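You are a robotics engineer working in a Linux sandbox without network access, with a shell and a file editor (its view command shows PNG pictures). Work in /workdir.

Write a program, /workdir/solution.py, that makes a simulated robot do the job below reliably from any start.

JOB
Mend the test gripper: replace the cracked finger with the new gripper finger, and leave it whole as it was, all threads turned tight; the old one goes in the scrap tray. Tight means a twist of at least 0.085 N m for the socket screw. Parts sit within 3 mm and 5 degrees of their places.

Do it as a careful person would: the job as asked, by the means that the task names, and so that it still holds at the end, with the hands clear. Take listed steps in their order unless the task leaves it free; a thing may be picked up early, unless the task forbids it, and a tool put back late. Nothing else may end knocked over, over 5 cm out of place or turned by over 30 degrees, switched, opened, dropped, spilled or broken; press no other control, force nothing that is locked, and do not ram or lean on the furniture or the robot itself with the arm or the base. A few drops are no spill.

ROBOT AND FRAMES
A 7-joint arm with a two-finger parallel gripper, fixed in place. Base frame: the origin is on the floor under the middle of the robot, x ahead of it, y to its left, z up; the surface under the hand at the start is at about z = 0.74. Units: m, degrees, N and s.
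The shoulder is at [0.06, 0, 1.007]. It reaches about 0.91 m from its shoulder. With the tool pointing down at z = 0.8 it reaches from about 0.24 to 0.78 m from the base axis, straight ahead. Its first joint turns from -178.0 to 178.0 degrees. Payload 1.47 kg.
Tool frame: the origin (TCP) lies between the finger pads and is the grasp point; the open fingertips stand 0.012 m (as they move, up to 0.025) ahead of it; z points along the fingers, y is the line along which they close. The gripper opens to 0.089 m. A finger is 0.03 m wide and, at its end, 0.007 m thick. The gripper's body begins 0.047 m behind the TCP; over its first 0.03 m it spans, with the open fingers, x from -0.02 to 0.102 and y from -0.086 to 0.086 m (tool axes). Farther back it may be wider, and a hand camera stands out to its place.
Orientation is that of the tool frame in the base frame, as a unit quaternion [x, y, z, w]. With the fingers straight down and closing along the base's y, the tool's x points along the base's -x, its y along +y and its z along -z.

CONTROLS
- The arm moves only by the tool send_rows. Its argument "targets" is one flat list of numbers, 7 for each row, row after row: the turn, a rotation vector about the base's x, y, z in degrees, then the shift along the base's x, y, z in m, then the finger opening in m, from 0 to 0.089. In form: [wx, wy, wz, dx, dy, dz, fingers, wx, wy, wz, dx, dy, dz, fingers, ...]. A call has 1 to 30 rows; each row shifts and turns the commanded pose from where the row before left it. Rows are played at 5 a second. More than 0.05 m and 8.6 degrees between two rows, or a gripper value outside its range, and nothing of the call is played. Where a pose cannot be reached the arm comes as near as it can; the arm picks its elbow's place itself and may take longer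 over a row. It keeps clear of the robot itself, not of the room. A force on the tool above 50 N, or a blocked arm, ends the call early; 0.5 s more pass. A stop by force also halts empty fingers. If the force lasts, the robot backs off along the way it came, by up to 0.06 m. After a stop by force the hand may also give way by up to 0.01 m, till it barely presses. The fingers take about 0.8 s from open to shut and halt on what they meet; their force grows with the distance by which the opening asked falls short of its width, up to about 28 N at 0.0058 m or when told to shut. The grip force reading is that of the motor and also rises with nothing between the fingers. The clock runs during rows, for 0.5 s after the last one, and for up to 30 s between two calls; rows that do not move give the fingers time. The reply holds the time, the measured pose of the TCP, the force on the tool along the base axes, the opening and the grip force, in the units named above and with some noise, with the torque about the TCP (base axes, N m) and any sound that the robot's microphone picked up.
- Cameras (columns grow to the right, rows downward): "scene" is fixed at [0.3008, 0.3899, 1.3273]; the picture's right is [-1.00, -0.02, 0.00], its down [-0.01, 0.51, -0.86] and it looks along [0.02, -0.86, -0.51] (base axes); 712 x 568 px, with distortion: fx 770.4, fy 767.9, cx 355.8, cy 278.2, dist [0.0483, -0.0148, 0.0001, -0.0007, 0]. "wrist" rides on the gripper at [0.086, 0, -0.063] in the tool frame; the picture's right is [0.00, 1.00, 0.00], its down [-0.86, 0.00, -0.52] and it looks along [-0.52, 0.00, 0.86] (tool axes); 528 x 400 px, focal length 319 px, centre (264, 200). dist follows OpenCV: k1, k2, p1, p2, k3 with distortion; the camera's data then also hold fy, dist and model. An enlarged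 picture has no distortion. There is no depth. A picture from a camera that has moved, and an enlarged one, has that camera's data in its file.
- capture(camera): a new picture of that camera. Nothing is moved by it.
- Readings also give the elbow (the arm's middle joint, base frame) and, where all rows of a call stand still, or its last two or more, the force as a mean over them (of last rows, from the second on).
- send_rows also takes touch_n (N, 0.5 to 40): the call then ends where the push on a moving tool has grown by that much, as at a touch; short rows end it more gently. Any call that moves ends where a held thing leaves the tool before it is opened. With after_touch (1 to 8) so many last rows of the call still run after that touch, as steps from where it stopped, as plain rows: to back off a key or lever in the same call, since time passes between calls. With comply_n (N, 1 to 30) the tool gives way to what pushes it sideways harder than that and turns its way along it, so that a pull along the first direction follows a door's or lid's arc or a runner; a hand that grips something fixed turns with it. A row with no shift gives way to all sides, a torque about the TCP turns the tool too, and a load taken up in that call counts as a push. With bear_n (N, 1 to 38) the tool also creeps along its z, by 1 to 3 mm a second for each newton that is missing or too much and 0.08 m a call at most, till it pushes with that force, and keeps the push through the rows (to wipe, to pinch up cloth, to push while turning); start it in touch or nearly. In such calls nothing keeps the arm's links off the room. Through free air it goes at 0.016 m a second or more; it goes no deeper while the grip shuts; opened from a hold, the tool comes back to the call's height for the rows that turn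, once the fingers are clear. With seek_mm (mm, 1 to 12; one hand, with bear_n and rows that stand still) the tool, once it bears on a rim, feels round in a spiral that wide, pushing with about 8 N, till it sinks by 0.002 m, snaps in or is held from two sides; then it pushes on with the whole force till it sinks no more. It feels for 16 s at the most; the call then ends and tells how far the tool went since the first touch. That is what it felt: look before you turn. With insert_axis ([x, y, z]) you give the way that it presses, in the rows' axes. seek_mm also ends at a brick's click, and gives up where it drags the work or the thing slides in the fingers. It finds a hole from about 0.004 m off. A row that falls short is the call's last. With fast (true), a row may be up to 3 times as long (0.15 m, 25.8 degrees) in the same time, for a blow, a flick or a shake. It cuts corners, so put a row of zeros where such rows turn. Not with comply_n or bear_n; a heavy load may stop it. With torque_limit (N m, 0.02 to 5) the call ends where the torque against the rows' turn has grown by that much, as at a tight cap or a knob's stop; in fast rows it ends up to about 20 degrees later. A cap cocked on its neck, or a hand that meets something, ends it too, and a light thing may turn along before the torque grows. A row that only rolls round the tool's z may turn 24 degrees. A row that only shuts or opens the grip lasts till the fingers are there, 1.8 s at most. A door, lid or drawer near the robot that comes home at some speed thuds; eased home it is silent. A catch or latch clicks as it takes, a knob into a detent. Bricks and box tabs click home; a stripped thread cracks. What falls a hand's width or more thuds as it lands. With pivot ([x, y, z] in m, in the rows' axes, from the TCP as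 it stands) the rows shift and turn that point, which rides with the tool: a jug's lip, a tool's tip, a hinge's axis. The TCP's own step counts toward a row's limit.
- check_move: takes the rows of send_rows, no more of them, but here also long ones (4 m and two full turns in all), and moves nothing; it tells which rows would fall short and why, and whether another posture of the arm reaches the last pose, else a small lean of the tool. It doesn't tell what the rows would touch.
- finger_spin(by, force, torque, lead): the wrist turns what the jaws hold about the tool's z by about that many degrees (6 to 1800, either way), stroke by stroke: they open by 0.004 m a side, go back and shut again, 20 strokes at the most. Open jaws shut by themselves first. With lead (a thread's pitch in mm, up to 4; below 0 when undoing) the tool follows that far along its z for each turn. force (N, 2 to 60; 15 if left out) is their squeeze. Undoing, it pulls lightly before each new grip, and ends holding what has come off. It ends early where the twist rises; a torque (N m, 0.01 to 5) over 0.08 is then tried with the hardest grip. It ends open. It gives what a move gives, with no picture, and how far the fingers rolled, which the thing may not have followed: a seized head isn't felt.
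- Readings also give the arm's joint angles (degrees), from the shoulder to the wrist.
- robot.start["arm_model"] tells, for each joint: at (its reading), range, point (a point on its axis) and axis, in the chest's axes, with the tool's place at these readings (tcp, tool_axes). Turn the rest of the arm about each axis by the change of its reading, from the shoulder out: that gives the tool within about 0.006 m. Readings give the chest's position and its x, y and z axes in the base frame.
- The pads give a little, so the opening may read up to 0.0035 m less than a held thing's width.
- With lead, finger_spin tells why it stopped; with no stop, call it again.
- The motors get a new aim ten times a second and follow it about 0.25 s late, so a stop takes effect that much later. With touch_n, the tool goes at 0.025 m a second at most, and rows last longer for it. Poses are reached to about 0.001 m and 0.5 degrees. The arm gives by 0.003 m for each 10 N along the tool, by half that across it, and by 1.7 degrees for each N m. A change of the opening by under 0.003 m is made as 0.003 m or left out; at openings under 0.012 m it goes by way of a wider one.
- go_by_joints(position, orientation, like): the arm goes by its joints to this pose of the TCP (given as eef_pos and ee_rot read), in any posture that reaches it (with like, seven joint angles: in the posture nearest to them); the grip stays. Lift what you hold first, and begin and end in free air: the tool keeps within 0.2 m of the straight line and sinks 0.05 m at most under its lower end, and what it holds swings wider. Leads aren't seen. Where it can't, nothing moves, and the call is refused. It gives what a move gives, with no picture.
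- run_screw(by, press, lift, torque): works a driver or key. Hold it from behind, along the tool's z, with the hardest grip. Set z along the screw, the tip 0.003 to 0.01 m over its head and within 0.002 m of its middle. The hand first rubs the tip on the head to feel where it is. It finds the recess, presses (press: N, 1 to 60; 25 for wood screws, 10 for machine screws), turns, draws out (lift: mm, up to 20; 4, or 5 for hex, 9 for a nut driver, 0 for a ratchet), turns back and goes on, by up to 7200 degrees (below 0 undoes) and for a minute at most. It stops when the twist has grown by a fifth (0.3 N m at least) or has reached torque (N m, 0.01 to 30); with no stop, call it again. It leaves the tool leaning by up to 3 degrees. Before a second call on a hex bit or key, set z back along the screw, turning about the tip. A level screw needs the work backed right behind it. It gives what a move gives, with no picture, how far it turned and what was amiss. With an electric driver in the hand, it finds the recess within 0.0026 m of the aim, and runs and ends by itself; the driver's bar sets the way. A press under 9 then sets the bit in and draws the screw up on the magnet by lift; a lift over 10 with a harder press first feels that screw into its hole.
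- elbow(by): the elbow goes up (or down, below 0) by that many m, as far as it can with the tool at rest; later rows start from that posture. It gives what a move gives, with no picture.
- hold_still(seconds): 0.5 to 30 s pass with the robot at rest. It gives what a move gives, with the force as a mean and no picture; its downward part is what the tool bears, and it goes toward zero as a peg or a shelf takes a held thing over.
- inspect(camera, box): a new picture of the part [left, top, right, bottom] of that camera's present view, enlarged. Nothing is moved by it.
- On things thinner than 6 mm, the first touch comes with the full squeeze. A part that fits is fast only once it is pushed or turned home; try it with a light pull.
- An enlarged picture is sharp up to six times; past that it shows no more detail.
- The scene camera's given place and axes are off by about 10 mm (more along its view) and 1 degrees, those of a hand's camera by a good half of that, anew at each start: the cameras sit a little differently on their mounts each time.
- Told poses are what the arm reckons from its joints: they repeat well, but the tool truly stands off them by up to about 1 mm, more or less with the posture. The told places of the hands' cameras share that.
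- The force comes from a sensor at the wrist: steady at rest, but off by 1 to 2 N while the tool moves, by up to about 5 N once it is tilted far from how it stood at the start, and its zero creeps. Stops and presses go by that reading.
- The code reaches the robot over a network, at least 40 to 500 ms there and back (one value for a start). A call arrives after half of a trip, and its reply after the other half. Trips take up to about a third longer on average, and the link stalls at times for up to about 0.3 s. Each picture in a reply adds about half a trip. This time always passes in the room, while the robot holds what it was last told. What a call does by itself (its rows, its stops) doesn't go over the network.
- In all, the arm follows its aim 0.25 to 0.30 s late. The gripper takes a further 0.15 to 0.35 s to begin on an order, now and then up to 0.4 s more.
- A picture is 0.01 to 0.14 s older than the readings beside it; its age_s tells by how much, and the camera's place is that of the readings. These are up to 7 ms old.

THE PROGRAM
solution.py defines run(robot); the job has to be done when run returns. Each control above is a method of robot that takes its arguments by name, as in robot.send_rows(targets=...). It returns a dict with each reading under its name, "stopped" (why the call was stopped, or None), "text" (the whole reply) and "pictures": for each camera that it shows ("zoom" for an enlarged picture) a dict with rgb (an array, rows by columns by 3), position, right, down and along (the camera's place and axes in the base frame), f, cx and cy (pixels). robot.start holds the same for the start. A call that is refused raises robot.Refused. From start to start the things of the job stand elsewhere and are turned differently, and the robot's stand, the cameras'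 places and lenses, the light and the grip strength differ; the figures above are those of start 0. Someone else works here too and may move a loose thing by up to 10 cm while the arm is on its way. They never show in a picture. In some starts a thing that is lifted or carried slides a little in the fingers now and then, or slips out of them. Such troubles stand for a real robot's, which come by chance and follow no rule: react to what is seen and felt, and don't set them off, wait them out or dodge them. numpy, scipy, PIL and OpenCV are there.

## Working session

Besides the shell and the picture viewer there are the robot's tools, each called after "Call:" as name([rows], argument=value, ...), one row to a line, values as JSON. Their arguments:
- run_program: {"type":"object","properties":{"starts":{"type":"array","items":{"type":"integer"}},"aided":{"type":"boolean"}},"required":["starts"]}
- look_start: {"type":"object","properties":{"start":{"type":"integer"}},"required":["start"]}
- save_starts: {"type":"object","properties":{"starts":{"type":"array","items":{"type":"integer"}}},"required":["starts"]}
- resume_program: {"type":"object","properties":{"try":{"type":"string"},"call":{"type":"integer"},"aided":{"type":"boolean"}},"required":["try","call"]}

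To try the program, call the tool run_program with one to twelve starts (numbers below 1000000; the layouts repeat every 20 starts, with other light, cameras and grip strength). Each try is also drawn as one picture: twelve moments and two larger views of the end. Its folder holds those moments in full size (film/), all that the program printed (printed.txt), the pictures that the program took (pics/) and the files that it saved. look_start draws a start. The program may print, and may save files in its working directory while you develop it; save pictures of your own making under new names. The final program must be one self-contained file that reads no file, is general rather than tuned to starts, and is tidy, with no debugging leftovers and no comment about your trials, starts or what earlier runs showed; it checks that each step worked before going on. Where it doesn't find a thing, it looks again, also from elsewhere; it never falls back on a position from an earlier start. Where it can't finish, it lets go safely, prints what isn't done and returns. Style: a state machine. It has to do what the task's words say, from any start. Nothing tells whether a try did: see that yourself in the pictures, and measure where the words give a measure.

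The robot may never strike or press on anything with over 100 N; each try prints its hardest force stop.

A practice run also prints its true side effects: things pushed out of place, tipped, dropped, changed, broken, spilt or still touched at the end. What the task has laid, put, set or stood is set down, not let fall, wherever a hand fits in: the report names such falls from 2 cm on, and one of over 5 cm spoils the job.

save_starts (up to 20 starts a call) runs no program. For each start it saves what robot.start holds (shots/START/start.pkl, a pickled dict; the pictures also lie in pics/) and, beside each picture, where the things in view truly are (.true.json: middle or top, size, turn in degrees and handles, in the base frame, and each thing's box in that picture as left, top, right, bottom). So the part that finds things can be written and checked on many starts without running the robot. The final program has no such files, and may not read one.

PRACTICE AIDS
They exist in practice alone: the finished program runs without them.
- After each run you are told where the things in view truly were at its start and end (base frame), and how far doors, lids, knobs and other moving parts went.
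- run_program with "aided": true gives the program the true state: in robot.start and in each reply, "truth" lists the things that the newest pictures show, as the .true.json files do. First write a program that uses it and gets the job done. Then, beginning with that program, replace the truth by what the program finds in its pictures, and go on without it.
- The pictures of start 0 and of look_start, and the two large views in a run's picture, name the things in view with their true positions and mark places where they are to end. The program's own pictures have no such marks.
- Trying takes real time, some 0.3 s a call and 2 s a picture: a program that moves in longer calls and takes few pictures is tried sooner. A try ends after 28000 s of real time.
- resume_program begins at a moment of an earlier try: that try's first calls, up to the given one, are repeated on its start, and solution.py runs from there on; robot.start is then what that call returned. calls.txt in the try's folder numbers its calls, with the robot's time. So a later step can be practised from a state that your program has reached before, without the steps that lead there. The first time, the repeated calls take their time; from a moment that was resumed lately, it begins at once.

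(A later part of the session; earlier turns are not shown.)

```bash
cd /workdir; ls; wc -l src/*.py
```

```text
__pycache__
dev
pics
runs
shots
solution.py
src
start0
    65 src/a_head.py
   128 src/b_base.py
    52 src/c_cal.py
   168 src/d_fit.py
   122 src/e_shapes.py
    70 src/f_find.py
   195 src/g_arm.py
   466 src/h_place.py
    86 src/h_zgrips.py
   163 src/i_key.py
   507 src/j_job.py
  2022 total
```

```bash
cd /workdir; cat src/a_head.py src/b_base.py src/c_cal.py src/d_fit.py src/e_shapes.py
```

```text
"""Mends the test gripper: its cracked finger is swapped for the new one.

Both screws are undone with the hex key and moved over into the new finger, the cracked finger goes into the scrap
tray, the new one is laid in its channel, and the screws are turned tight. Lengths are in m, angles in degrees.
"""
from collections import Counter, namedtuple
from functools import cache, partial
from itertools import islice, product

import cv2
import numpy as np
from scipy.optimize import least_squares
from scipy.spatial import ConvexHull
from scipy.spatial.transform import Rotation

BENCH = 0.74            # height of the bench top
BENCH_EDGE = -0.21      # how far the bench surely reaches in front of the test gripper's screws
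WALL = -0.32            # how far it is surely free to their right, where a wall stands
LEAFLET_FRONT, LEAFLET_STRIPS = 0.16, 10    # how far it is free behind them; the leaflet's foot is sought in strips
CHANNEL = 0.028         # floor of the finger's channel, over the bench
TANG = 0.010            # thickness of a finger where the screws go through it
HOLES = (-0.013, 0.013)  # where they do, along the finger
FINGER_WIDTH = 0.020
SCREW_LENGTH, HEAD, HEAD_WIDTH, SHANK_WIDTH = 0.021, 0.006, 0.010, 0.006
SOCKET = 0.0037         # how deep the key goes into a screw
PITCH = 0.001
THREAD = 1800           # a screw's turn from seated to free
KEY_LENGTH = 0.093      # from the tip to the middle of the handle
HANDLE_LENGTH, HANDLE_WIDTH, HANDLE_HEIGHT, SHAFT_WIDTH = 0.056, 0.016, 0.018, 0.005
KEY_REST = 0.006        # the tip's height when the key stands in its block
BLOCK_TOP, KEY_HOLE = 0.032, 0.026
TIGHT = 0.2             # N m, well above the twist that is asked for
OPEN, SHUT = 0.089, 0.0
FINGERTIP = 0.025       # ahead of the TCP, with the hand nearly shut
PAD = 0.015             # half the width of a pad
PLAY, SNUG = 0.015, 0.007   # how much wider than a thing the hand opens for it: as a rule, and at the least
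ROOM = 0.004            # the hand keeps this far from the sides of things
HOVER = 0.011           # a held thing stays this far over things until it is lowered by feel
BACK_OFF = 0.003
WRIST_LIMIT, WRIST_RADIUS = 170, 0.06
WRIST_BACK, STRETCH = 0.269, 0.722   # the wrist lies this far behind the TCP, and this far from the shoulder at most
SEAT = BENCH + CHANNEL + TANG + HEAD    # top of a seated screw
FREE = THREAD / 360 * PITCH             # how much higher a free one stands


class Trouble(Exception):
    """A step did not go as planned."""


class Dropped(Trouble):
    """The thing in the hand is gone."""


class Bumped(Trouble):
    """The arm has run into something."""


def first(candidates, test):
    return next((candidate for candidate in candidates if test(candidate)), None)


def sure(choice):
    if choice is None:
        raise Trouble("the hand cannot get there")
    return choice

# ---------------------------------------------------------------- geometry

UP = np.array([0.0, 0.0, 1.0])


def unit(v):
    return np.asarray(v, float) / np.linalg.norm(v)


def turn(axis, degrees):
    """Rotation matrix about an axis."""
    return Rotation.from_rotvec(unit(axis) * degrees, degrees=True).as_matrix()


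def turn_between(start, end):
    """Rotation vector, in degrees, from one orientation to another."""
    return Rotation.from_matrix(end @ start.T).as_rotvec(degrees=True)


def heading(v):
    return float(np.degrees(np.arctan2(v[1], v[0])))


def wrap(degrees, period=360.0):
    return (degrees + period / 2) % period - period / 2


def tool_down(yaw, pitch=0.0):
    """Fingers down, tool x heading along yaw; a pitch above 0 swings the fingers towards that heading."""
    return turn(UP, yaw) @ np.diag([1.0, -1.0, -1.0]) @ turn([0, 1, 0], pitch)


class Pose:
    """A place p and an orientation R; called with points of its own frame, it gives them in the outer one."""

    def __init__(self, p, R):
        self.p, self.R = np.array(p, float), np.array(R, float)

    @classmethod
    def flat(cls, p, yaw):
        return cls(p, turn(UP, yaw))

    def __call__(self, *points):
        return np.asarray(points if len(points) == 3 else points[0], float) @ self.R.T + self.p

    def __mul__(self, inner):
        return Pose(self(inner.p), self.R @ inner.R)

    def inverse(self):
        return Pose(-self.p @ self.R, self.R.T)

    def local(self, points):
        return (np.asarray(points, float) - self.p) @ self.R

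    def shifted(self, by):
        return Pose(self.p + by, self.R)

    def nudged(self, six):
        """Turned (radians) and shifted in its own axes."""
        return self * Pose(six[3:6], Rotation.from_rotvec(six[:3]).as_matrix())

    @property
    def yaw(self):
        return heading(self.R[:, 0])


def holding(point, ahead, yaw, pitch=0.0):
    """The tool's pose that brings a point of the tool frame to a point of the room."""
    R = tool_down(yaw, pitch)
    return Pose(point - R @ ahead, R)


class View:
    """A picture with its camera."""

    def __init__(self, picture, mount_error=np.zeros(6)):
        self.rgb = np.ascontiguousarray(picture["rgb"]).astype(np.float32)
        self.f = float(picture["f"])
        self.centre = np.array([picture["cx"], picture["cy"]], float)
        axes = np.column_stack([picture["right"], picture["down"], picture["along"]])
        self.told = Pose(picture["position"], Rotation.from_matrix(axes).as_matrix())
        self.pose = self.told.nudged(mount_error)
        self.screens = []       # solids that hide what is behind them
        self.earlier = None     # an earlier view from the same place

    def project(self, points):
        q = self.pose.local(points)
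        return q[..., :2] / np.maximum(q[..., 2:], 1e-3) * self.f + self.centre

    def ray(self, pixels):
        q = (np.asarray(pixels, float) - self.centre) / self.f
        return np.concatenate([q, np.ones(q.shape[:-1] + (1,))], -1) @ self.pose.R.T

    def on_level(self, pixels, z):
        ray = self.ray(pixels)
        return self.pose.p + ray * (z - self.pose.p[2]) / ray[..., 2:]

    def shows(self, points):
        """Which points lie in the picture, and not behind a screen."""
        pixels = self.project(points)
        inside = np.all((pixels > 3) & (pixels < np.array(self.rgb.shape[1::-1]) - 4), axis=-1)
        for part in self.screens:
            inside &= ~part.hides(points, self.pose.p)
        return inside

    def sample(self, points, image=None):
        return sample(self.rgb if image is None else image, self.project(points))


def sample(image, pixels):
    """Values of an image at a two-dimensional array of pixels."""
    pixels = pixels.astype(np.float32)
    return cv2.remap(image, pixels[..., 0], pixels[..., 1], cv2.INTER_LINEAR, borderMode=cv2.BORDER_CONSTANT)


def level_grid(frame, half, step):
    """Points on a frame's xy plane, laid out as a picture: columns along its x, rows along its y."""
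    x, y = (np.arange(-round(h / step), round(h / step) + 1) * step for h in half)
    return frame(np.stack(np.broadcast_arrays(x[None, :], y[:, None], 0.0), -1))


def grey(rgb):
    return rgb @ np.float32([0.3, 0.5, 0.2])


def blur(image, sigma):
    return cv2.GaussianBlur(image, (0, 0), sigma)

# ---------------------------------------------------------------- the hand camera's mount

PATCH_STEP = 0.0003


def lettering_patch(view, frame, half):
    grid = level_grid(frame, half, PATCH_STEP)
    return blur(grey(view.sample(grid)), 1.5), grid


def fit_mount(views, guess):
    """Finds the hand camera's mounting error from several views of the lettering on the gripper's body.

    Gives the error, the lettering's frame and the worst misfit in m.
    """
    error, frame = np.zeros(6), guess
    marks = np.array([[x, y, 0.0] for x in (-0.003, 0.003) for y in (-0.025, 0.025)])
    for _ in range(3):
        for view in views:
            view.pose = view.told.nudged(error)
        patch, grid = lettering_patch(views[0], frame, (0.022, 0.046))
        ink = cv2.boxFilter(np.clip(patch - blur(patch, 8), 0, None), -1, (26, 190))[110:-110, 40:-40]
        frame = Pose(grid[110:-110, 40:-40].reshape(-1, 3)[ink.argmax()], frame.R)
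        template, _ = lettering_patch(views[0], frame, (0.008, 0.034))
        in_template = marks[:, :2] / PATCH_STEP + (np.array(template.shape[::-1]) - 1) / 2
        seen = []
        for view in views:
            patch, grid = lettering_patch(view, frame, (0.024, 0.050))
            corner = cv2.minMaxLoc(cv2.matchTemplate(patch, template, cv2.TM_CCOEFF_NORMED))[3]
            warp = np.float32([[1, 0, corner[0]], [0, 1, corner[1]]])
            try:
                likeness, warp = cv2.findTransformECC(template, patch, warp, cv2.MOTION_AFFINE, (3, 60, 1e-6), None, 1)
            except cv2.error:
                continue
            if likeness > 0.8:
                found = (in_template @ warp[:, :2].T + warp[:, 2]) * PATCH_STEP
                seen.append((view, view.project(grid[0, 0] + found @ frame.R[:, :2].T)))

        def misfit(x):
            spots = []
            for view, pixels in seen:
                view.pose = view.told.nudged(x[:6])
                spots.append(view.on_level(pixels, x[6])[:, :2])
            spread = np.array(spots) - np.mean(spots, 0)
            return np.r_[spread.ravel(), 0.3 * (x[6] - guess.p[2]), 0.003 * x[:6]] * 1000

        solved = least_squares(misfit, np.r_[error, frame.p[2]], x_scale=1e-3)
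        error = solved.x[:6]
        frame = Pose([*frame.p[:2], solved.x[6]], frame.R)
    worst = np.abs(misfit(solved.x)[:-7]).max() / 1000 if len(seen) >= len(views) - 1 else 1.0
    return error, frame, worst

# ---------------------------------------------------------------- fitting shapes to pictures

def box(x, y, z):
    return np.stack(np.meshgrid(x, y, z, indexing="ij"), -1).reshape(-1, 3).astype(float)


def prism(radius, z, sides=24, at=(0.0, 0.0), start=0.0):
    angles = np.radians(start + np.arange(sides) * 360.0 / sides)
    return np.array([[at[0] + radius * np.cos(a), at[1] + radius * np.sin(a), c] for c in z for a in angles])


def rounded_box(half, radius, z):
    angles = np.radians([0, 45, 90])
    corner = np.array([[np.cos(a) * np.cos(b), np.sin(a) * np.cos(b), np.sin(b)] for a in angles for b in angles])
    corner = np.array(half) - radius + radius * corner
    return np.concatenate([corner * signs for signs in box((-1, 1), (-1, 1), (-1, 1))]) + [0, 0, z]


def cue(rgb, look):
    """A measure that is high on things of that look; steel mirrors what is near, so any change counts for it."""
    r, g, b = np.moveaxis(np.log(rgb + 12), -1, 0)
    if look == "steel":
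        return np.stack([2 * (r - g), b - g, (r + g + b) / 6], -1)
    return {"red": r - g, "blue": b - r, "dark": -(r + g + b) / 3}[look]


class Part:
    """A convex piece of a thing. Its outline is looked for if it has a look; unless flat, it hides what is behind."""

    def __init__(self, look, corners):
        self.look, self.corners = look, np.array(corners, float)
        self.walls = None
        if np.linalg.matrix_rank(self.corners - self.corners[0], 1e-6) == 3:
            self.walls = np.unique(ConvexHull(self.corners).equations.round(6), axis=0)

    def hides(self, points, eye):
        start = points @ self.walls[:, :3].T + self.walls[:, 3] + 0.0002
        rate = (eye - points) @ self.walls[:, :3].T
        crossing = -start / np.where(np.abs(rate) < 1e-9, 1e-9, rate)
        return np.where(rate <= -1e-9, crossing, 0).max(1) < np.where(rate > -1e-9, crossing, 1).min(1)


def outline(view, pose, parts, spacing=4.0):
    """Points along a shape's outline in a view: for each part its look, its points and their outward normals."""
    eye, found = pose.local(view.pose.p), []
    for part in parts:
        if part.look is None:
            continue
        pixels = view.project(pose(part.corners)).astype(np.float32)
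        order = cv2.convexHull(pixels, returnPoints=False).ravel()
        corners, sides = part.corners[order], np.roll(pixels[order], -1, 0) - pixels[order]
        lengths = np.linalg.norm(sides, axis=1) + 1e-6
        ends = np.cumsum(lengths)
        along = np.arange(spacing / 2, ends[-1], max(spacing, ends[-1] / 250))
        i = np.searchsorted(ends, along)
        share = (1 - (ends[i] - along) / lengths[i])[:, None]
        points = corners[i] * (1 - share) + np.roll(corners, -1, 0)[i] * share
        normals = np.column_stack([sides[i, 1], -sides[i, 0]]) / lengths[i, None]
        keep = np.ones(len(points), bool)
        for other in parts:
            if other is not part and other.walls is not None and len(points):
                keep &= ~other.hides(points, eye)
        if keep.any():
            found.append((part.look, points[keep], normals[keep]))
    return found


def find_edges(view, look, pixels, normals, reach):
    """Looks for an edge along each normal; gives how far out it lies (pixels) and how strong it is."""
    offsets = np.arange(-round(2 * reach) - 6, round(2 * reach) + 7) / 2
    tangents = normals[:, ::-1] * [1, -1]
    profile = sum(sample(view.rgb, (pixels + t * tangents)[:, None] + offsets[:, None] * normals[:, None])
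                  for t in (-2, -1, 0, 1, 2)) / 5
    measure = cue(profile, look)
    drop = (measure[:, :-6] + measure[:, 1:-5] - measure[:, 5:-1] - measure[:, 6:]) / 2
    drop = np.linalg.norm(drop, axis=-1) if drop.ndim == 3 else drop
    offsets = offsets[3:-3]
    summit = (drop >= np.roll(drop, 1, 1)) & (drop >= np.roll(drop, -1, 1)) & (np.abs(offsets) <= reach)
    best = (drop * summit * np.exp(-0.5 * (offsets / reach) ** 2)).argmax(1)
    rows = np.arange(len(best))
    steep = np.linalg.norm(profile[:, 5:-1] - profile[:, 1:-5], axis=-1) * (np.abs(offsets - offsets[best, None]) < 2)
    steep = np.clip(steep - 0.6 * steep.max(1, keepdims=True), 0, None) + 1e-9
    return steep @ offsets / steep.sum(1), (drop * summit)[rows, best]


def fit_shape(views, parts, place, count, reach, prior=None, in_view=0.0):
    """Moves a shape onto the edges that the views show.

    place(x) gives its pose for `count` numbers that start at 0, and prior(x) may add misfits in m. The edges are
    looked for within `reach` (m) at first. Gives the pose and the share of the visible outline that lies on
    edges; if less of the outline than `in_view` is visible, that counts against it.
    """
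    x = np.zeros(count)
    spans = [reach, reach]
    while spans[-1] > 0.0008:
        spans.append(spans[-1] * 0.6)
    for span in spans:
        pose, seen, whole = place(x), [], 0
        for view in views:
            for look, points, normals in outline(view, pose, parts):
                whole, visible = whole + len(points), view.shows(pose(points))
                if not visible.any():
                    continue
                points, normals = points[visible], normals[visible]
                pixel = np.median(view.pose.local(pose(points))[:, 2]) / view.f
                at = view.project(pose(points))
                out, strength = find_edges(view, look, at, normals, max(2.0, span / pixel))
                weight = np.clip(strength / 0.08 - 0.3, 0, 1)
                seen.append((view, points, normals, (at * normals).sum(1) + out, weight, pixel))
        if not seen:
            return pose, 0.0

        def misfit(x):
            pose = place(x)
            return np.concatenate([((view.project(pose(points)) * normals).sum(1) - edge) * pixel
                                   for view, points, normals, edge, _, pixel in seen])

        def slopes(function):
            return np.column_stack([(function(x + d) - function(x)) / 1e-5 for d in np.eye(count) * 1e-5])

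        weight = np.concatenate([s[4] for s in seen])
        off, slope = misfit(x), slopes(misfit)
        extra, extra_slope = (prior(x), slopes(prior)) if prior else (np.zeros(0), np.zeros((0, count)))
        change = np.zeros(count)
        for _ in range(6):
            w = weight / (1 + ((off + slope @ change) / (span / 4)) ** 2)
            normal = slope.T @ (slope * w[:, None]) + extra_slope.T @ extra_slope + 1e-5 * np.eye(count)
            change = -np.linalg.solve(normal, slope.T @ (w * off) + extra_slope.T @ extra)
        x = x + change
    size = np.linalg.norm(np.ptp(np.concatenate([part.corners for part in parts]), axis=0))
    limit = np.concatenate([np.full(len(s[1]), max(0.0004, 0.006 * size, 1.2 * s[5])) for s in seen])
    return place(x), np.sum((np.abs(misfit(x)) < limit) & (weight > 0.3)) / max(len(limit), 60, in_view * whole)


def fit_best(views, parts, places, count, reach, prior=None):
    """fit_shape from several starts; gives the fit with most of its outline on edges."""
    return max((fit_shape(views, parts, place, count, reach, prior) for place in places), key=lambda fit: fit[1])


def fit_freely(views, parts, starts, rounds, possible):
    """Fits a shape in all six directions from some poses, and then again and again from round about the best fits.

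    Only fits with a `possible` pose count.
    """
    corners = np.concatenate([part.corners for part in parts])
    middle = Pose((corners.min(0) + corners.max(0)) / 2, np.eye(3))
    size, random = np.linalg.norm(np.ptp(corners, axis=0)), np.random.default_rng(0)
    stiffness = np.array([0.02, 0.02, 0.02, 0, 0, 0])

    def fit(start):
        pose, share = fit_shape(views, parts, lambda x: (start * middle).nudged(x) * middle.inverse(), 6,
                                0.002 + 0.03 * size, lambda x: stiffness * x, 0.55)
        return (pose, share) if possible(pose) else (start, 0.0)

    fits = sorted(map(fit, starts), key=lambda fit: -fit[1])
    for _ in range(rounds):
        if fits[0][1] > 0.85:
            break
        hops = random.normal(0, [0.15] * 3 + [0.06 * size] * 3, (40, 6))
        starts = [(fits[i % min(5, len(fits))][0] * middle).nudged(hop) * middle.inverse() for i, hop in enumerate(hops)]
        fits = sorted(fits + [fit(start) for start in starts], key=lambda fit: -fit[1])
    return fits[0]


def run_end(evidence):
    """Index at which a run of positive evidence ends."""
    return int(np.cumsum(np.clip(evidence, -0.2, 0.2)).argmax())

# ---------------------------------------------------------------- the things' shapes

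def key_shape():
    """The T-handled key: origin at its tip, z up the shaft, x along the handle."""
    shaft = np.r_[prism(0.0028, (0.0006, KEY_LENGTH), 6, start=30), prism(0.0023, [0], 6, start=30)]
    neck = np.r_[prism(0.007, [KEY_LENGTH - 0.008], 12), prism(0.0045, [KEY_LENGTH - 0.021], 12)]
    handle = rounded_box((HANDLE_LENGTH / 2, HANDLE_WIDTH / 2, HANDLE_HEIGHT / 2), 0.004, KEY_LENGTH)
    return [Part("red", handle), Part("dark", shaft), Part(None, neck)]


def screw_shape(x=0.0, z=0.0):
    """A screw, head and shank: its tip stands at (x, 0, z)."""
    top = z + SCREW_LENGTH
    shank = np.r_[prism(SHANK_WIDTH / 2, (z + 0.0006, top - HEAD), at=(x, 0)), prism(0.0024, [z], at=(x, 0))]
    head = np.r_[prism(HEAD_WIDTH / 2, (top - HEAD + 0.0005, top - 0.0006), at=(x, 0)),
                 prism(HEAD_WIDTH / 2 - 0.0005, (top - HEAD, top), at=(x, 0))]
    return [Part("dark", head), Part("steel", shank)]


def finger_shape(pad_look, screws=(), hang=0.0):
    """A gripper finger: origin on its foot between the holes, x towards the tang's end, the pad on the +y side."""
    plan = [(-0.027, -0.0098), (-0.040, -0.0098), (-0.0993, 0.0045), (-0.0993, 0.0098), (-0.027, 0.0098)]
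    parts = [Part(None, box((-0.027, 0.025), (-0.01, 0.01), (0, TANG))),
             Part(None, [(x, y, z) for x, y in plan for z in (0, 0.02)]),
             Part("steel", box((-0.027, 0.0248), (-0.0098, 0.0098), [TANG])),
             Part("steel", box([0.025], (-0.0098, 0.0098), (0.0003, TANG))),
             Part("steel", [(x, y, 0.02) for x, y in plan]),
             Part(pad_look, box((-0.098, -0.060), (0.0098, 0.0148), (0.001, 0.019)))]
    for x in HOLES:
        parts += screw_shape(x, -hang) if x in screws else [Part("steel", prism(0.0034, [TANG], at=(x, 0)))]
    return parts


def block_shape():
    """The key's block: origin on the bench under its middle, x towards the key's hole."""
    holes = [Part("dark", prism(0.0035, [BLOCK_TOP], at=(x, 0))) for x in (KEY_HOLE, -0.010, -0.036)]
    return holes + [Part(look, box((-0.052, 0.052), (-0.024, 0.024), z))
                    for look, z in (("red", (0, BLOCK_TOP)), ("steel", [BLOCK_TOP]))]


def tray_shape():
    corners = [prism(radius, [z], 12, at=(x, y)) for radius, z in ((0.005, 0), (0.007, 0.027))
               for x in (-0.067, 0.067) for y in (-0.042, 0.042)]
    return [Part("red", np.concatenate(corners))]


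def tray_bulk():
    """The tray's floor and its four walls."""
    walls = [box(side * np.array([0.070, 0.074]), (-0.049, 0.049), (0, 0.027)) for side in (1, -1)]
    walls += [box((-0.074, 0.074), side * np.array([0.045, 0.049]), (0, 0.027)) for side in (1, -1)]
    return [Part(None, corners) for corners in walls + [box((-0.074, 0.074), (-0.049, 0.049), (0, 0.003))]]


def gripper_shape():
    """The test gripper without the finger: origin on the bench between the screws, x towards its black body."""
    solids = [box((-0.106, 0.134), (-0.046, 0.114), (0, 0.005)),
              box((0.030, 0.075), (-0.021, 0.089), (0, 0.052)),
              box((0.075, 0.125), (-0.002, 0.070), (0, 0.067)),
              box((-0.100, 0.030), (0.056, 0.080), (0.028, 0.048)),
              box((-0.025, 0.030), (-0.013, 0.013), (0, 0.028)),
              box((-0.003, 0.030), (-0.022, 0.092), (0, 0.014)),
              box((-0.091, -0.079), (-0.014, 0.082), (0, 0.028))]
    solids += [prism(0.005, (0, 0.014), 8, at) for at in product((-0.096, 0.124), (-0.036, 0.104))]
    return [Part("steel", box((-0.106, 0.134), (-0.046, 0.114), [0.006]))] + [Part(None, corners) for corners in solids]


def leaflet_shape(fronts):
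    """The room left to the leaflet, in the test gripper's frame: in each of its strips it leans back from a front on."""
    return [Part(None, box((front + 0.03 * i, 0.45), (y - 0.03, y + 0.03), (0, 0.06 + 0.065 * i)))
            for y, front in zip(np.linspace(-0.27, 0.27, LEAFLET_STRIPS), fronts) for i in range(4)]


def hand_shape(gap):
    """The robot's hand in the tool frame, as boxes: three for each finger, then the body and the camera."""
    tip, boxes = np.interp(gap, [0.035, 0.05, 0.07, OPEN], [FINGERTIP, 0.0235, 0.019, 0.012]), []
    for side in (-1, 1):
        boxes += [box((-0.0155, 0.0155), side * (gap / 2 + np.array([0, 0.007])), (tip - 0.045, tip)),
                  box((-0.013, 0.013), side * (gap / 2 + np.array([0.005, 0.016])), (tip - 0.06, tip - 0.012)),
                  box((-0.016, 0.016), side * np.array([gap / 2, max(0.06, gap / 2 + 0.042)]), (-0.07, tip - 0.05))]
    return boxes + [box((-0.026, 0.026), (-0.052, 0.052), (-0.14, -0.047)),
                    box((0.03, 0.104), (-0.02, 0.02), (-0.1, -0.047)),
                    box((-0.06, 0.04), (-0.045, 0.045), (-0.14, -0.085))]


def ringed(colour, half, gap, z):
    """Marks for a rectangle of one colour with none of it round about."""
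    (x, y), near, far = half, gap, gap + 0.01
    sides = [((-x - far, -x - near), (-y, y)), ((x + near, x + far), (-y, y)),
             ((-x, x), (-y - far, -y - near)), ((-x, x), (y + near, y + far))]
    return [(colour, 3, (-x, x), (-y, y), z)] + [(colour, -0.5, xs, ys, z) for xs, ys in sides]


GRIPPER_MARKS = [("bench", -2, (-0.104, 0.132), (-0.044, 0.112), 0.006),
                 ("bench", 0.7, (-0.135, -0.112), (-0.044, 0.112), 0.0),
                 ("bench", 0.7, (-0.104, 0.132), (0.120, 0.145), 0.0),
                 ("bench", 0.7, (-0.104, 0.132), (-0.075, -0.052), 0.0),
                 ("dark", 1.5, (0.032, 0.073), (-0.019, 0.087), 0.052),
                 ("dark", 1, (-0.060, 0.030), (0.061, 0.077), 0.048),
                 ("dark", -0.5, (0.089, 0.103), (0.0, 0.068), 0.066),
                 ("blue", 0.5, (-0.097, -0.062), (0.054, 0.060), 0.048),
                 ("red", 1, (-0.090, 0.048), (0.160, 0.248), 0.015)]
FINGER_MARKS = [("blue", 2, (-0.097, -0.061), (0.010, 0.015), 0.018),
                ("bench", -1, (-0.026, 0.024), (-0.008, 0.008), 0.010),
                ("bench", -1, (-0.065, -0.028), (-0.004, 0.008), 0.020),
                ("bench", 0.5, (-0.100, 0.025), (-0.026, -0.014), 0.010),
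                ("bench", 0.5, (-0.055, 0.025), (0.014, 0.026), 0.010),
                ("bench", 0.3, (0.029, 0.040), (-0.010, 0.010), 0.010)]
BLOCK_MARKS = ringed("cream", (0.050, 0.022), 0.008, BLOCK_TOP)
STOWED_KEY_MARKS = [("red", 1.5, (KEY_HOLE - 0.006, KEY_HOLE + 0.006), (-0.024, 0.024), KEY_REST + KEY_LENGTH)]
TRAY_MARKS = ringed("red", (0.072, 0.047), 0.008, 0.028)

# How a fallen thing is searched for: the colour and half size of the patch that it makes, the point of it that is
# in the middle of that patch, the headings, tilts and rolls that it may have there, and how wide a view it needs.
# And how it is laid anew: pairs of its roll when let go and at rest, and the free margin that it needs.
Fall = namedtuple("Fall", "colour half middle yaws tilts rolls span layings margin")
KEY_FALL = Fall("red", (0.024, 0.007), (0, 0, KEY_LENGTH), [0], (0, -20, 20, -45, 45), range(0, 360, 12), 0.24,
                [(side * roll, side * 90) for roll in (90, 115, 140, 65, 50) for side in (1, -1)], 0.01)
SCREW_FALL = Fall("changed", (0.0035, 0.0035), (0, 0, 0.017), range(0, 360, 20), [0], (0, 50, 82, 180), 0.06,
                  [(side * roll, side * 82) for roll in (82, 105, 130, 60) for side in (1, -1)], 0.022)
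FINGER_FALL = Fall("changed", (0.055, 0.008), (-0.035, 0, 0.009), (0, 180), (0, -14, 14), (0, 90, 180, 270), 0.2,
                   [(0, 0), (43, 0), (-43, 0), (90, 90), (-90, -90), (133, 90), (-133, -90), (180, 180)], 0.01)
```

```bash
cd /workdir; cat src/f_find.py src/g_arm.py src/h_zgrips.py
```

```text
# ---------------------------------------------------------------- searching pictures for things

def difference(view, earlier):
    """How much each pixel differs from all near it in an earlier view, leaving out changes of the light."""
    rows, columns = np.indices(view.rgb.shape[:2])
    now = np.log(blur(view.rgb, 0.8) + 12)
    then = np.log(blur(earlier.sample(view.on_level(np.dstack([columns, rows]), BENCH + 0.01)), 0.8) + 12)
    now -= cv2.medianBlur(np.uint8(np.clip((now - then) * 100 + 128, 0, 255)), 51).astype(np.float32) / 100 - 1.28
    near = np.ones((3, 3), np.uint8)
    return np.maximum(now - cv2.dilate(then, near), cv2.erode(then, near) - now).max(-1)


def colour_maps(view):
    """For each kind of colour, a picture from -1 (not that colour) to 1; 0 where the hand is in the way."""
    r, g, b = np.moveaxis(np.log(blur(view.rgb, 0.8) + 12), -1, 0)
    greenness = g - (r + b) / 2
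    bench = (greenness > 0.08) & (greenness < 0.2) & (g >= np.median(g) - 0.3)
    if bench.sum() < 500:
        bench = greenness >= np.percentile(greenness, 95)
    warm, cool, light = (m - np.median(m[bench]) for m in (r - g, b - g, g))
    maps = {"bench": np.minimum((0.065 - np.abs(warm)) / 0.025, (0.2 - np.abs(cool)) / 0.05),
            "red": (warm - 0.5) / 0.1,
            "blue": (b - r - 0.35) / 0.15,
            "dark": (-light - 0.3) / 0.15,
            "cream": np.minimum.reduce([(warm - 0.08) / 0.03, (0.35 - warm) / 0.05, (light + 0.3) / 0.15])}
    if view.earlier:
        bare = np.maximum(np.minimum(maps["bench"], (light + 0.6) / 0.1), maps["red"])
        maps["changed"] = np.minimum((difference(view, view.earlier) - 0.1) / 0.06, 0.5 - 1.5 * bare)
    seen = np.ones(g.shape, np.uint8)
    for part in view.screens:
        corners = part.corners[view.pose.local(part.corners)[:, 2] > 0.01]
        if len(corners) > 2:
            cv2.fillConvexPoly(seen, cv2.convexHull(np.int32(view.project(corners))), 0)
    seen = cv2.erode(seen, np.ones((9, 9), np.uint8))
    return {name: np.float32(np.clip(m, -1, 1) * seen) for name, m in maps.items()}


def find_pattern(views, marks, around, half, step, yaws, allowed=None):
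    """Searches level places within `half` of a point for a pattern; gives its frame on the bench and a score up to 1.

    Each mark is (colour, weight, x range, y range, height over the bench). allowed(points) may rule places out.
    """
    size = int(max(np.hypot(x, y) for _, _, xs, ys, _ in marks for x in xs for y in ys) / step) + 2
    grid = level_grid(Pose([around[0], around[1], BENCH], np.eye(3)), [half + size * step] * 2, step)
    maps, layers = [colour_maps(view) for view in views], {}
    for colour, z in {(mark[0], mark[4]) for mark in marks}:
        layer = sum(view.sample(grid + z * UP, blur(m[colour], 0.3 * step * view.f / (view.pose.p[2] - BENCH)))
                    for view, m in zip(views, maps))
        layers[colour, z] = np.clip(layer, -1, 1)
    places = grid[size:-size, size:-size]
    barred = ~allowed(places) if allowed else np.zeros(places.shape[:2], bool)
    best = (-1.0, Pose.flat(places[0, 0], 0))
    for yaw in yaws:
        kernels = {key: np.zeros((2 * size + 1,) * 2, np.float32) for key in layers}
        for colour, weight, xs, ys, z in marks:
            corners = (box(xs, ys, [0])[[0, 1, 3, 2]] @ turn(UP, yaw).T)[:, :2] / step + size
            area = cv2.fillConvexPoly(np.zeros_like(kernels[colour, z]), np.int32(corners * 16), 1.0, shift=4)
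            kernels[colour, z] += weight * area / area.sum()
        score = sum(cv2.matchTemplate(layers[key], kernels[key], cv2.TM_CCORR) for key in layers)
        score = np.where(barred, -1, blur(score, 1.0) / sum(abs(mark[1]) for mark in marks))
        if score.max() > best[0]:
            best = (float(score.max()), Pose.flat(places.reshape(-1, 3)[score.argmax()], yaw))
    return best[1], best[0]


def search(views, marks, around, half, step, period=360, allowed=None):
    """find_pattern over all headings, and then more finely near the best."""
    rough, _ = find_pattern(views, marks, around, half, step, np.arange(0, period, 10), allowed)
    return find_pattern(views, marks, rough.p, 2 * step, step / 3, rough.yaw + np.arange(-8, 9, 2), allowed)

# ---------------------------------------------------------------- the arm and its camera

class Arm:
    """Moves the tool. Raises when a move ends in a way that was not asked for."""

    def __init__(self, robot):
        self.robot, start, model = robot, robot.start, robot.start["arm_model"]
        chest = Pose(start["chest position"], np.transpose(start["chest axes"]))
        self.joints = list(zip(chest(np.array(model["point"])), np.array(model["axis"]) @ chest.R.T, model["at"]))
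        self.limits, self.shoulder = np.transpose(model["range"]), np.array([*self.joints[0][0][:2], self.joints[1][0][2]])
        self.home = chest * Pose(model["tcp"], Rotation.from_matrix(np.transpose(model["tool_axes"])).as_matrix())
        self.opening = min(OPEN, start["finger_gap"])
        self.held_width = None
        self.gearing = 1.0      # the tool's turn for each degree of the wrist; the elbow makes up the rest
        self.note(start)

    def note(self, reply, aim=None):
        """Takes in a reply. Rows start from the commanded pose, so that is kept track of beside the measured one."""
        self.pose = Pose(reply["eef_pos"], Rotation.from_quat(reply["ee_rot"]).as_matrix())
        self.force, self.torque = np.array(reply["ft_force"]), np.array(reply["wrist_torque"])
        self.gap, self.elbow = reply["finger_gap"], np.array(reply["elbow"])
        self.upper_arm, self.wrist = reply["joint angles"][2], reply["joint angles"][6]
        if aim is None or np.linalg.norm(aim.p - self.pose.p) > 0.0015:
            self.aim = self.pose
        else:
            halfway = Rotation.from_rotvec(turn_between(aim.R, self.pose.R) / 2, degrees=True).as_matrix()
            self.aim = Pose((aim.p + self.pose.p) / 2, halfway @ aim.R)

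    def play(self, steps, **options):
        """Plays steps of (turn, shift); tells whether a stop that was asked for ended them."""
        if len(steps) > 30:
            return self.play(steps[:30], **options) or self.play(steps[30:], **options)
        targets = [float(value) for spin, shift in steps for value in (*spin, *shift, self.opening)]
        reply, aim = self.robot.send_rows(targets=targets, **options), self.aim
        for spin, shift in steps:
            aim = Pose(aim.p + shift, Rotation.from_rotvec(spin, degrees=True).as_matrix() @ aim.R)
        stop = reply["stopped"] or ""
        self.note(reply, None if stop or "bear_n" in options else aim)
        if self.held_width and ("left the tool" in stop or self.gap < self.held_width - 0.0035):
            raise Dropped("it slipped out of the fingers")
        if "out of reach" in reply["text"]:
            raise Trouble("a pose was out of reach")
        if stop and "asked" not in stop:
            raise Bumped(stop)
        return bool(stop)

    def bearing(self, point):
        return heading(np.asarray(point) - self.shoulder)

    def within_reach(self, pose):
        """A pose, drawn in towards the robot if the arm is too short for it."""
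        wrist = pose(0, 0, -WRIST_BACK) - self.shoulder
        outward, beyond = unit(wrist * [1, 1, 0]), np.hypot(*wrist[:2]) - np.sqrt(STRETCH ** 2 - wrist[2] ** 2)
        if beyond < -0.04:
            return pose
        nearer = (pose.shifted(-by * outward) for by in max(0.0, beyond) + np.arange(0, 0.05, 0.004))
        return first(nearer, lambda pose: self.posture(pose.shifted(0.002 * outward)) is not None) or pose

    def path(self, start, goal, step):
        """Poses along a straight line, one for each row; the wrist turns the way that keeps it in its range."""
        swing = wrap(goal.yaw - start.yaw)
        if abs(swing) > 8:
            before, after = self.bearing(start.p), self.bearing(goal.p)
            wound = self.wrist if start is self.aim else 0
            swing = wrap(after - before) - wrap(after - goal.yaw) + wound + wrap(before - start.yaw - wound)
        lean = turn(UP, -start.yaw) @ start.R
        tilt = turn_between(lean, turn(UP, -goal.yaw) @ goal.R)
        rows = max(np.linalg.norm(goal.p - start.p) / step, (abs(swing) + np.linalg.norm(tilt)) / 7.5, 1)
        poses = [Pose(start.p + share * (goal.p - start.p), turn(UP, start.yaw + share * swing)
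                      @ Rotation.from_rotvec(share * tilt, degrees=True).as_matrix() @ lean)
                 for share in np.linspace(0, 1, int(np.ceil(rows)) + 1)]
        return [self.within_reach(pose) for pose in poses]

    def move(self, *goals, step=0.03, touch=None):
        """Goes straight from pose to pose; with touch (N), tells whether it met something on the way."""
        poses = [self.aim]
        for goal in goals:
            poses += self.path(poses[-1], goal, step)[1:]
        steps = [(turn_between(a.R, b.R), b.p - a.p) for a, b in zip(poses, poses[1:])]
        return self.play(steps, **({"touch_n": touch} if touch else {}))

    def shift(self, by, step=0.02, touch=None):
        return self.move(self.aim.shifted(by), step=step, touch=touch)

    def probe(self, aside, down):
        """Steps aside, goes down to a touch, and backs off it."""
        rows, still = int(down / 0.003) + 1, np.zeros(3)
        steps = [(still, aside)] + [(still, -down / rows * UP)] * rows + [(still, BACK_OFF * UP)]
        return self.play(steps, touch_n=3, after_touch=1)

    def settle(self, goal, point=(0, 0, 0)):
        """Goes to a pose nearby, bringing a point of the tool frame as exactly as the joints' steps allow."""
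        self.move(goal, step=0.02)
        for _ in range(4):
            miss = (goal(point) - self.pose(point)) * [1, 1, 0]
            if np.linalg.norm(miss) < 0.0005:
                break
            self.shift(0.7 * miss)

    def twist(self, degrees, per_row, **options):
        """Turns about the vertical, anticlockwise from above; rows over 8 degrees need an upright tool."""
        rows, wrist = int(np.ceil(abs(degrees) / per_row)) or 1, self.wrist
        axis = UP if per_row <= 8 else -self.aim.R[:, 2]
        stopped = self.play([(axis * degrees / rows, np.zeros(3))] * rows, **options)
        if abs(self.wrist - wrist) > 140 and not stopped:
            self.gearing = float(np.clip(abs(degrees / (self.wrist - wrist)), 1, 1.08))
        return stopped

    def wrist_room(self, sense):
        """How far the tool can still turn, anticlockwise (+1) or clockwise (-1)."""
        return (WRIST_LIMIT + sense * self.wrist) * self.gearing

    def grip(self, width):
        """Shuts the hand; tells whether it then holds something of that width."""
        self.opening = SHUT
        self.play([(np.zeros(3), np.zeros(3))])
        self.held_width = width if -0.003 < self.gap - width < 0.002 else None
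        return self.held_width is not None

    def open(self, opening):
        self.opening, self.held_width = opening, None
        if abs(self.gap - opening) > 0.003:
            self.play([(np.zeros(3), np.zeros(3))])

    def raise_elbow(self):
        """Brings the elbow back up if it has wandered to the side; the tool stays."""
        side = unit(np.cross(UP, self.pose(0, 0, -WRIST_BACK) - self.shoulder))
        if abs((self.elbow - self.shoulder) @ side) > 0.05:
            self.note(self.robot.elbow(by=0.3))

    def unwind(self, goal):
        """Goes to a pose high over the bench, ending with the elbow up and the forearm untwisted."""
        self.play([(np.zeros(3), (goal.p - self.aim.p) / 20)] * 20)
        bearing = self.bearing(goal.p)
        like = [bearing, 0.0, 0.0, 105.0, 0.0, 75.0, wrap(bearing - goal.yaw)]
        self.note(self.robot.go_by_joints(position=goal.p.tolist(), like=like,
                                          orientation=Rotation.from_matrix(goal.R).as_quat().tolist()))

    def posture(self, goal):
        """Joint angles that reach a pose with the elbow up, or None."""
        bearing = self.bearing(goal.p)
        angles = np.array([bearing, 10, 0, 115, 0, 55, wrap(bearing - goal.yaw)])
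        ease = np.array([1, 1, 0.1, 1, 1, 1, 1])
        for _ in range(25):
            link, axes = Pose(np.zeros(3), np.eye(3)), []
            for (point, axis, zero), angle in zip(self.joints, angles):
                axes.append((link(point), link.R @ axis))
                swing = turn(axis, angle - zero)
                link = link * Pose(point - swing @ point, swing)
            tool = link * self.home
            miss = np.r_[goal.p - tool.p, 0.3 * np.radians(turn_between(tool.R, goal.R))]
            if np.linalg.norm(miss) < 0.0005:
                return angles
            slopes = np.column_stack([np.r_[np.cross(axis, tool.p - point), 0.3 * axis] for point, axis in axes]) * ease
            change = np.degrees(slopes.T @ np.linalg.solve(slopes @ slopes.T + 1e-4 * np.eye(6), miss)) * ease
            angles = np.clip(angles + change * min(1, 25 / np.abs(change).max()), *self.limits)
        return None

    def reaches(self, *goals):
        """Whether the poses can be taken with some reach to spare and the wrist well away from lying straight."""
        for goal in goals:
            angles = self.posture(goal.shifted(turn(UP, self.bearing(goal.p)) @ [0.006, 0, 0]))
            if angles is None or angles[5] < 10 or abs(angles[4]) > 75 or abs(angles[6]) > WRIST_LIMIT - 1:
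                return False
        return True


class Eye:
    """The hand's camera."""

    def __init__(self, robot, arm):
        self.robot, self.arm = robot, arm
        self.whole = View(robot.start["pictures"]["wrist"])
        self.mount = arm.pose.inverse() * self.whole.told
        self.error = np.zeros(6)

    @property
    def pose(self):
        return (self.arm.pose * self.mount).nudged(self.error)

    def look(self, at=None, width=None):
        """A new view: the whole picture, or an enlarged one that spans `width` at a point."""
        if at is None:
            picture = self.robot.capture(camera="wrist")["pictures"]["wrist"]
        else:
            self.whole.pose = self.pose
            full = np.array(self.whole.rgb.shape[1::-1])
            size = full * np.clip(width / self.whole.pose.local(at)[2] * self.whole.f / full[0], 1 / 6, 0.95)
            corner = np.clip(self.whole.project(at) - size / 2, 0, full - size)
            frame = [int(value) for value in (*corner, *(corner + size))]
            picture = self.robot.inspect(camera="wrist", box=frame)["pictures"]["zoom"]
        view = View(picture, self.error)
        view.screens = [Part(None, self.arm.pose(corners)) for corners in hand_shape(self.arm.gap)[:6]]
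        return view

# ---------------------------------------------------------------- ways of holding things

KEY_GRIP = Pose([0, 0, KEY_LENGTH], np.diag([1.0, -1.0, -1.0]))    # the usual hold: tool frame in the key's frame
SCREW_GRIPS = dict(zip(HOLES, (-0.003, 0.002)))     # where along the pads each screw is held, clear of its neighbours
ANY_PITCH = (0, 20, 45, -20)


def standing(pose, degrees):
    return pose.R[2, 2] > np.cos(np.radians(degrees))


def levelled(rod, up=UP):
    """The pose of a screw or the key, rolled about its own axis so that its x axis is level."""
    x = np.cross(rod.R[:, 2], up) + 0.01 * rod.R[:, 0]
    return Pose(rod.p, np.column_stack([unit(x), np.cross(rod.R[:, 2], unit(x)), rod.R[:, 2]]))


def key_grip(key, flip=0, pitch=0):
    """The tool's pose for holding the key by its handle."""
    return key * KEY_GRIP * Pose(np.zeros(3), turn(UP, flip) @ turn([0, 1, 0], pitch))


def handle_grips(key, yaw):
    """All such poses, the upright ones first, and of those the one that heads nearest to yaw."""
    flips = sorted((0, 180), key=lambda flip: abs(wrap(key.yaw + flip - yaw)))
    return [key_grip(key, flip, pitch) for pitch in (0, 10, 15, 20, 25, -10) for flip in flips]


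def finger_grip(finger, x=-0.041, flip=0, pitch=0):
    """The tool's pose for holding a finger by its sides: on its thick part, high enough to clear the channel's walls."""
    tips = finger(x, 0, 0.01) + (PAD * abs(np.sin(np.radians(pitch))) - (0.003 if x < -0.027 else 0.006)) * UP
    return holding(tips, (0, 0, FINGERTIP), finger.yaw + flip, pitch)


def screw_grip(finger, x):
    """The tool's pose for holding a screw that stands free in a finger's hole."""
    return holding(finger(x, 0, TANG + 0.0012), (SCREW_GRIPS[x], 0, FINGERTIP), finger.yaw)


def pinches(points, yaws, width, inset, pitches=ANY_PITCH):
    """Grips (pose, width) on some points, `inset` from the pads' edges. Pitched pads use their lower corner."""
    return [(holding(point, (x, 0, FINGERTIP - inset), yaw + flip, pitch), width) for pitch in pitches
            for x in ((0, inset - PAD, PAD - inset) if pitch == 0 else [np.sign(pitch) * (inset - PAD)])
            for point, yaw, flip in product(points, yaws, (0, 180))]


def finger_grips(finger):
    spots = (-0.041, -0.01, 0.012) if abs(finger.R[2, 2]) > 0.7 else (-0.041, -0.055, -0.03)
    return [(finger_grip(finger, x, flip, pitch), FINGER_WIDTH) for pitch, x, flip in product((0, 15, 30), spots, (0, 180))]


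def raising_key_grips(key):
    """Grips with which the key can be stood up."""
    if standing(key, 45):
        return [(pose, HANDLE_WIDTH) for pose in handle_grips(key, 0)]
    return pinches([key(0, 0, 0.054)], [key.yaw + 90], SHAFT_WIDTH, 0.005, (45, 55, 35))


def moving_key_grips(key):
    """Grips with which the key can at least be moved: on its shaft, and along and across its handle."""
    def off_the_neck(grip):
        x, _, z = grip[0].local(key(0, 0, KEY_LENGTH - 0.021))
        return abs(x) > PAD + 0.003 or z > FINGERTIP + 0.005

    shaft = [key(0, 0, z) for z in (0.05, 0.058, 0.04, 0.03, 0.02, 0.01, 0.004)]
    ends = [key(x, 0, KEY_LENGTH) for x in (-0.024, 0.024)]
    return (list(filter(off_the_neck, pinches(shaft, [key.yaw + 90], SHAFT_WIDTH, 0.005)))
            + pinches([key(0, 0, KEY_LENGTH)], [key.yaw + 90], HANDLE_LENGTH, 0.008)
            + pinches(ends, [key.yaw], HANDLE_HEIGHT, 0.006, [0])[:4] * int(abs(key.R[2, 2]) < 0.4))


def raising_screw_grips(screw):
    """Grips with which a screw can be stood up."""
    head = screw(0, 0, SCREW_LENGTH - HEAD / 4)
    if standing(screw, 20):
        return pinches([head], range(0, 180, 15), HEAD_WIDTH, 0.005, [0])[:24]
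    return pinches([head], [screw.yaw + 90], HEAD_WIDTH, 0.004, (65, 60))


def moving_screw_grips(screw):
    """Grips with which a screw can at least be moved: across it, or from end to end."""
    if abs(screw.R[2, 2]) > 0.9:
        return pinches([screw(0, 0, 0.005)], range(0, 180, 30), SHANK_WIDTH, 0.005)
    return (pinches([screw(0, 0, SCREW_LENGTH - HEAD / 2)], [screw.yaw + 90], HEAD_WIDTH, 0.004)
            + pinches([screw(0, 0, SCREW_LENGTH / 2)], [screw.yaw], SCREW_LENGTH, 0.0035, (0, 15, -15)))
```

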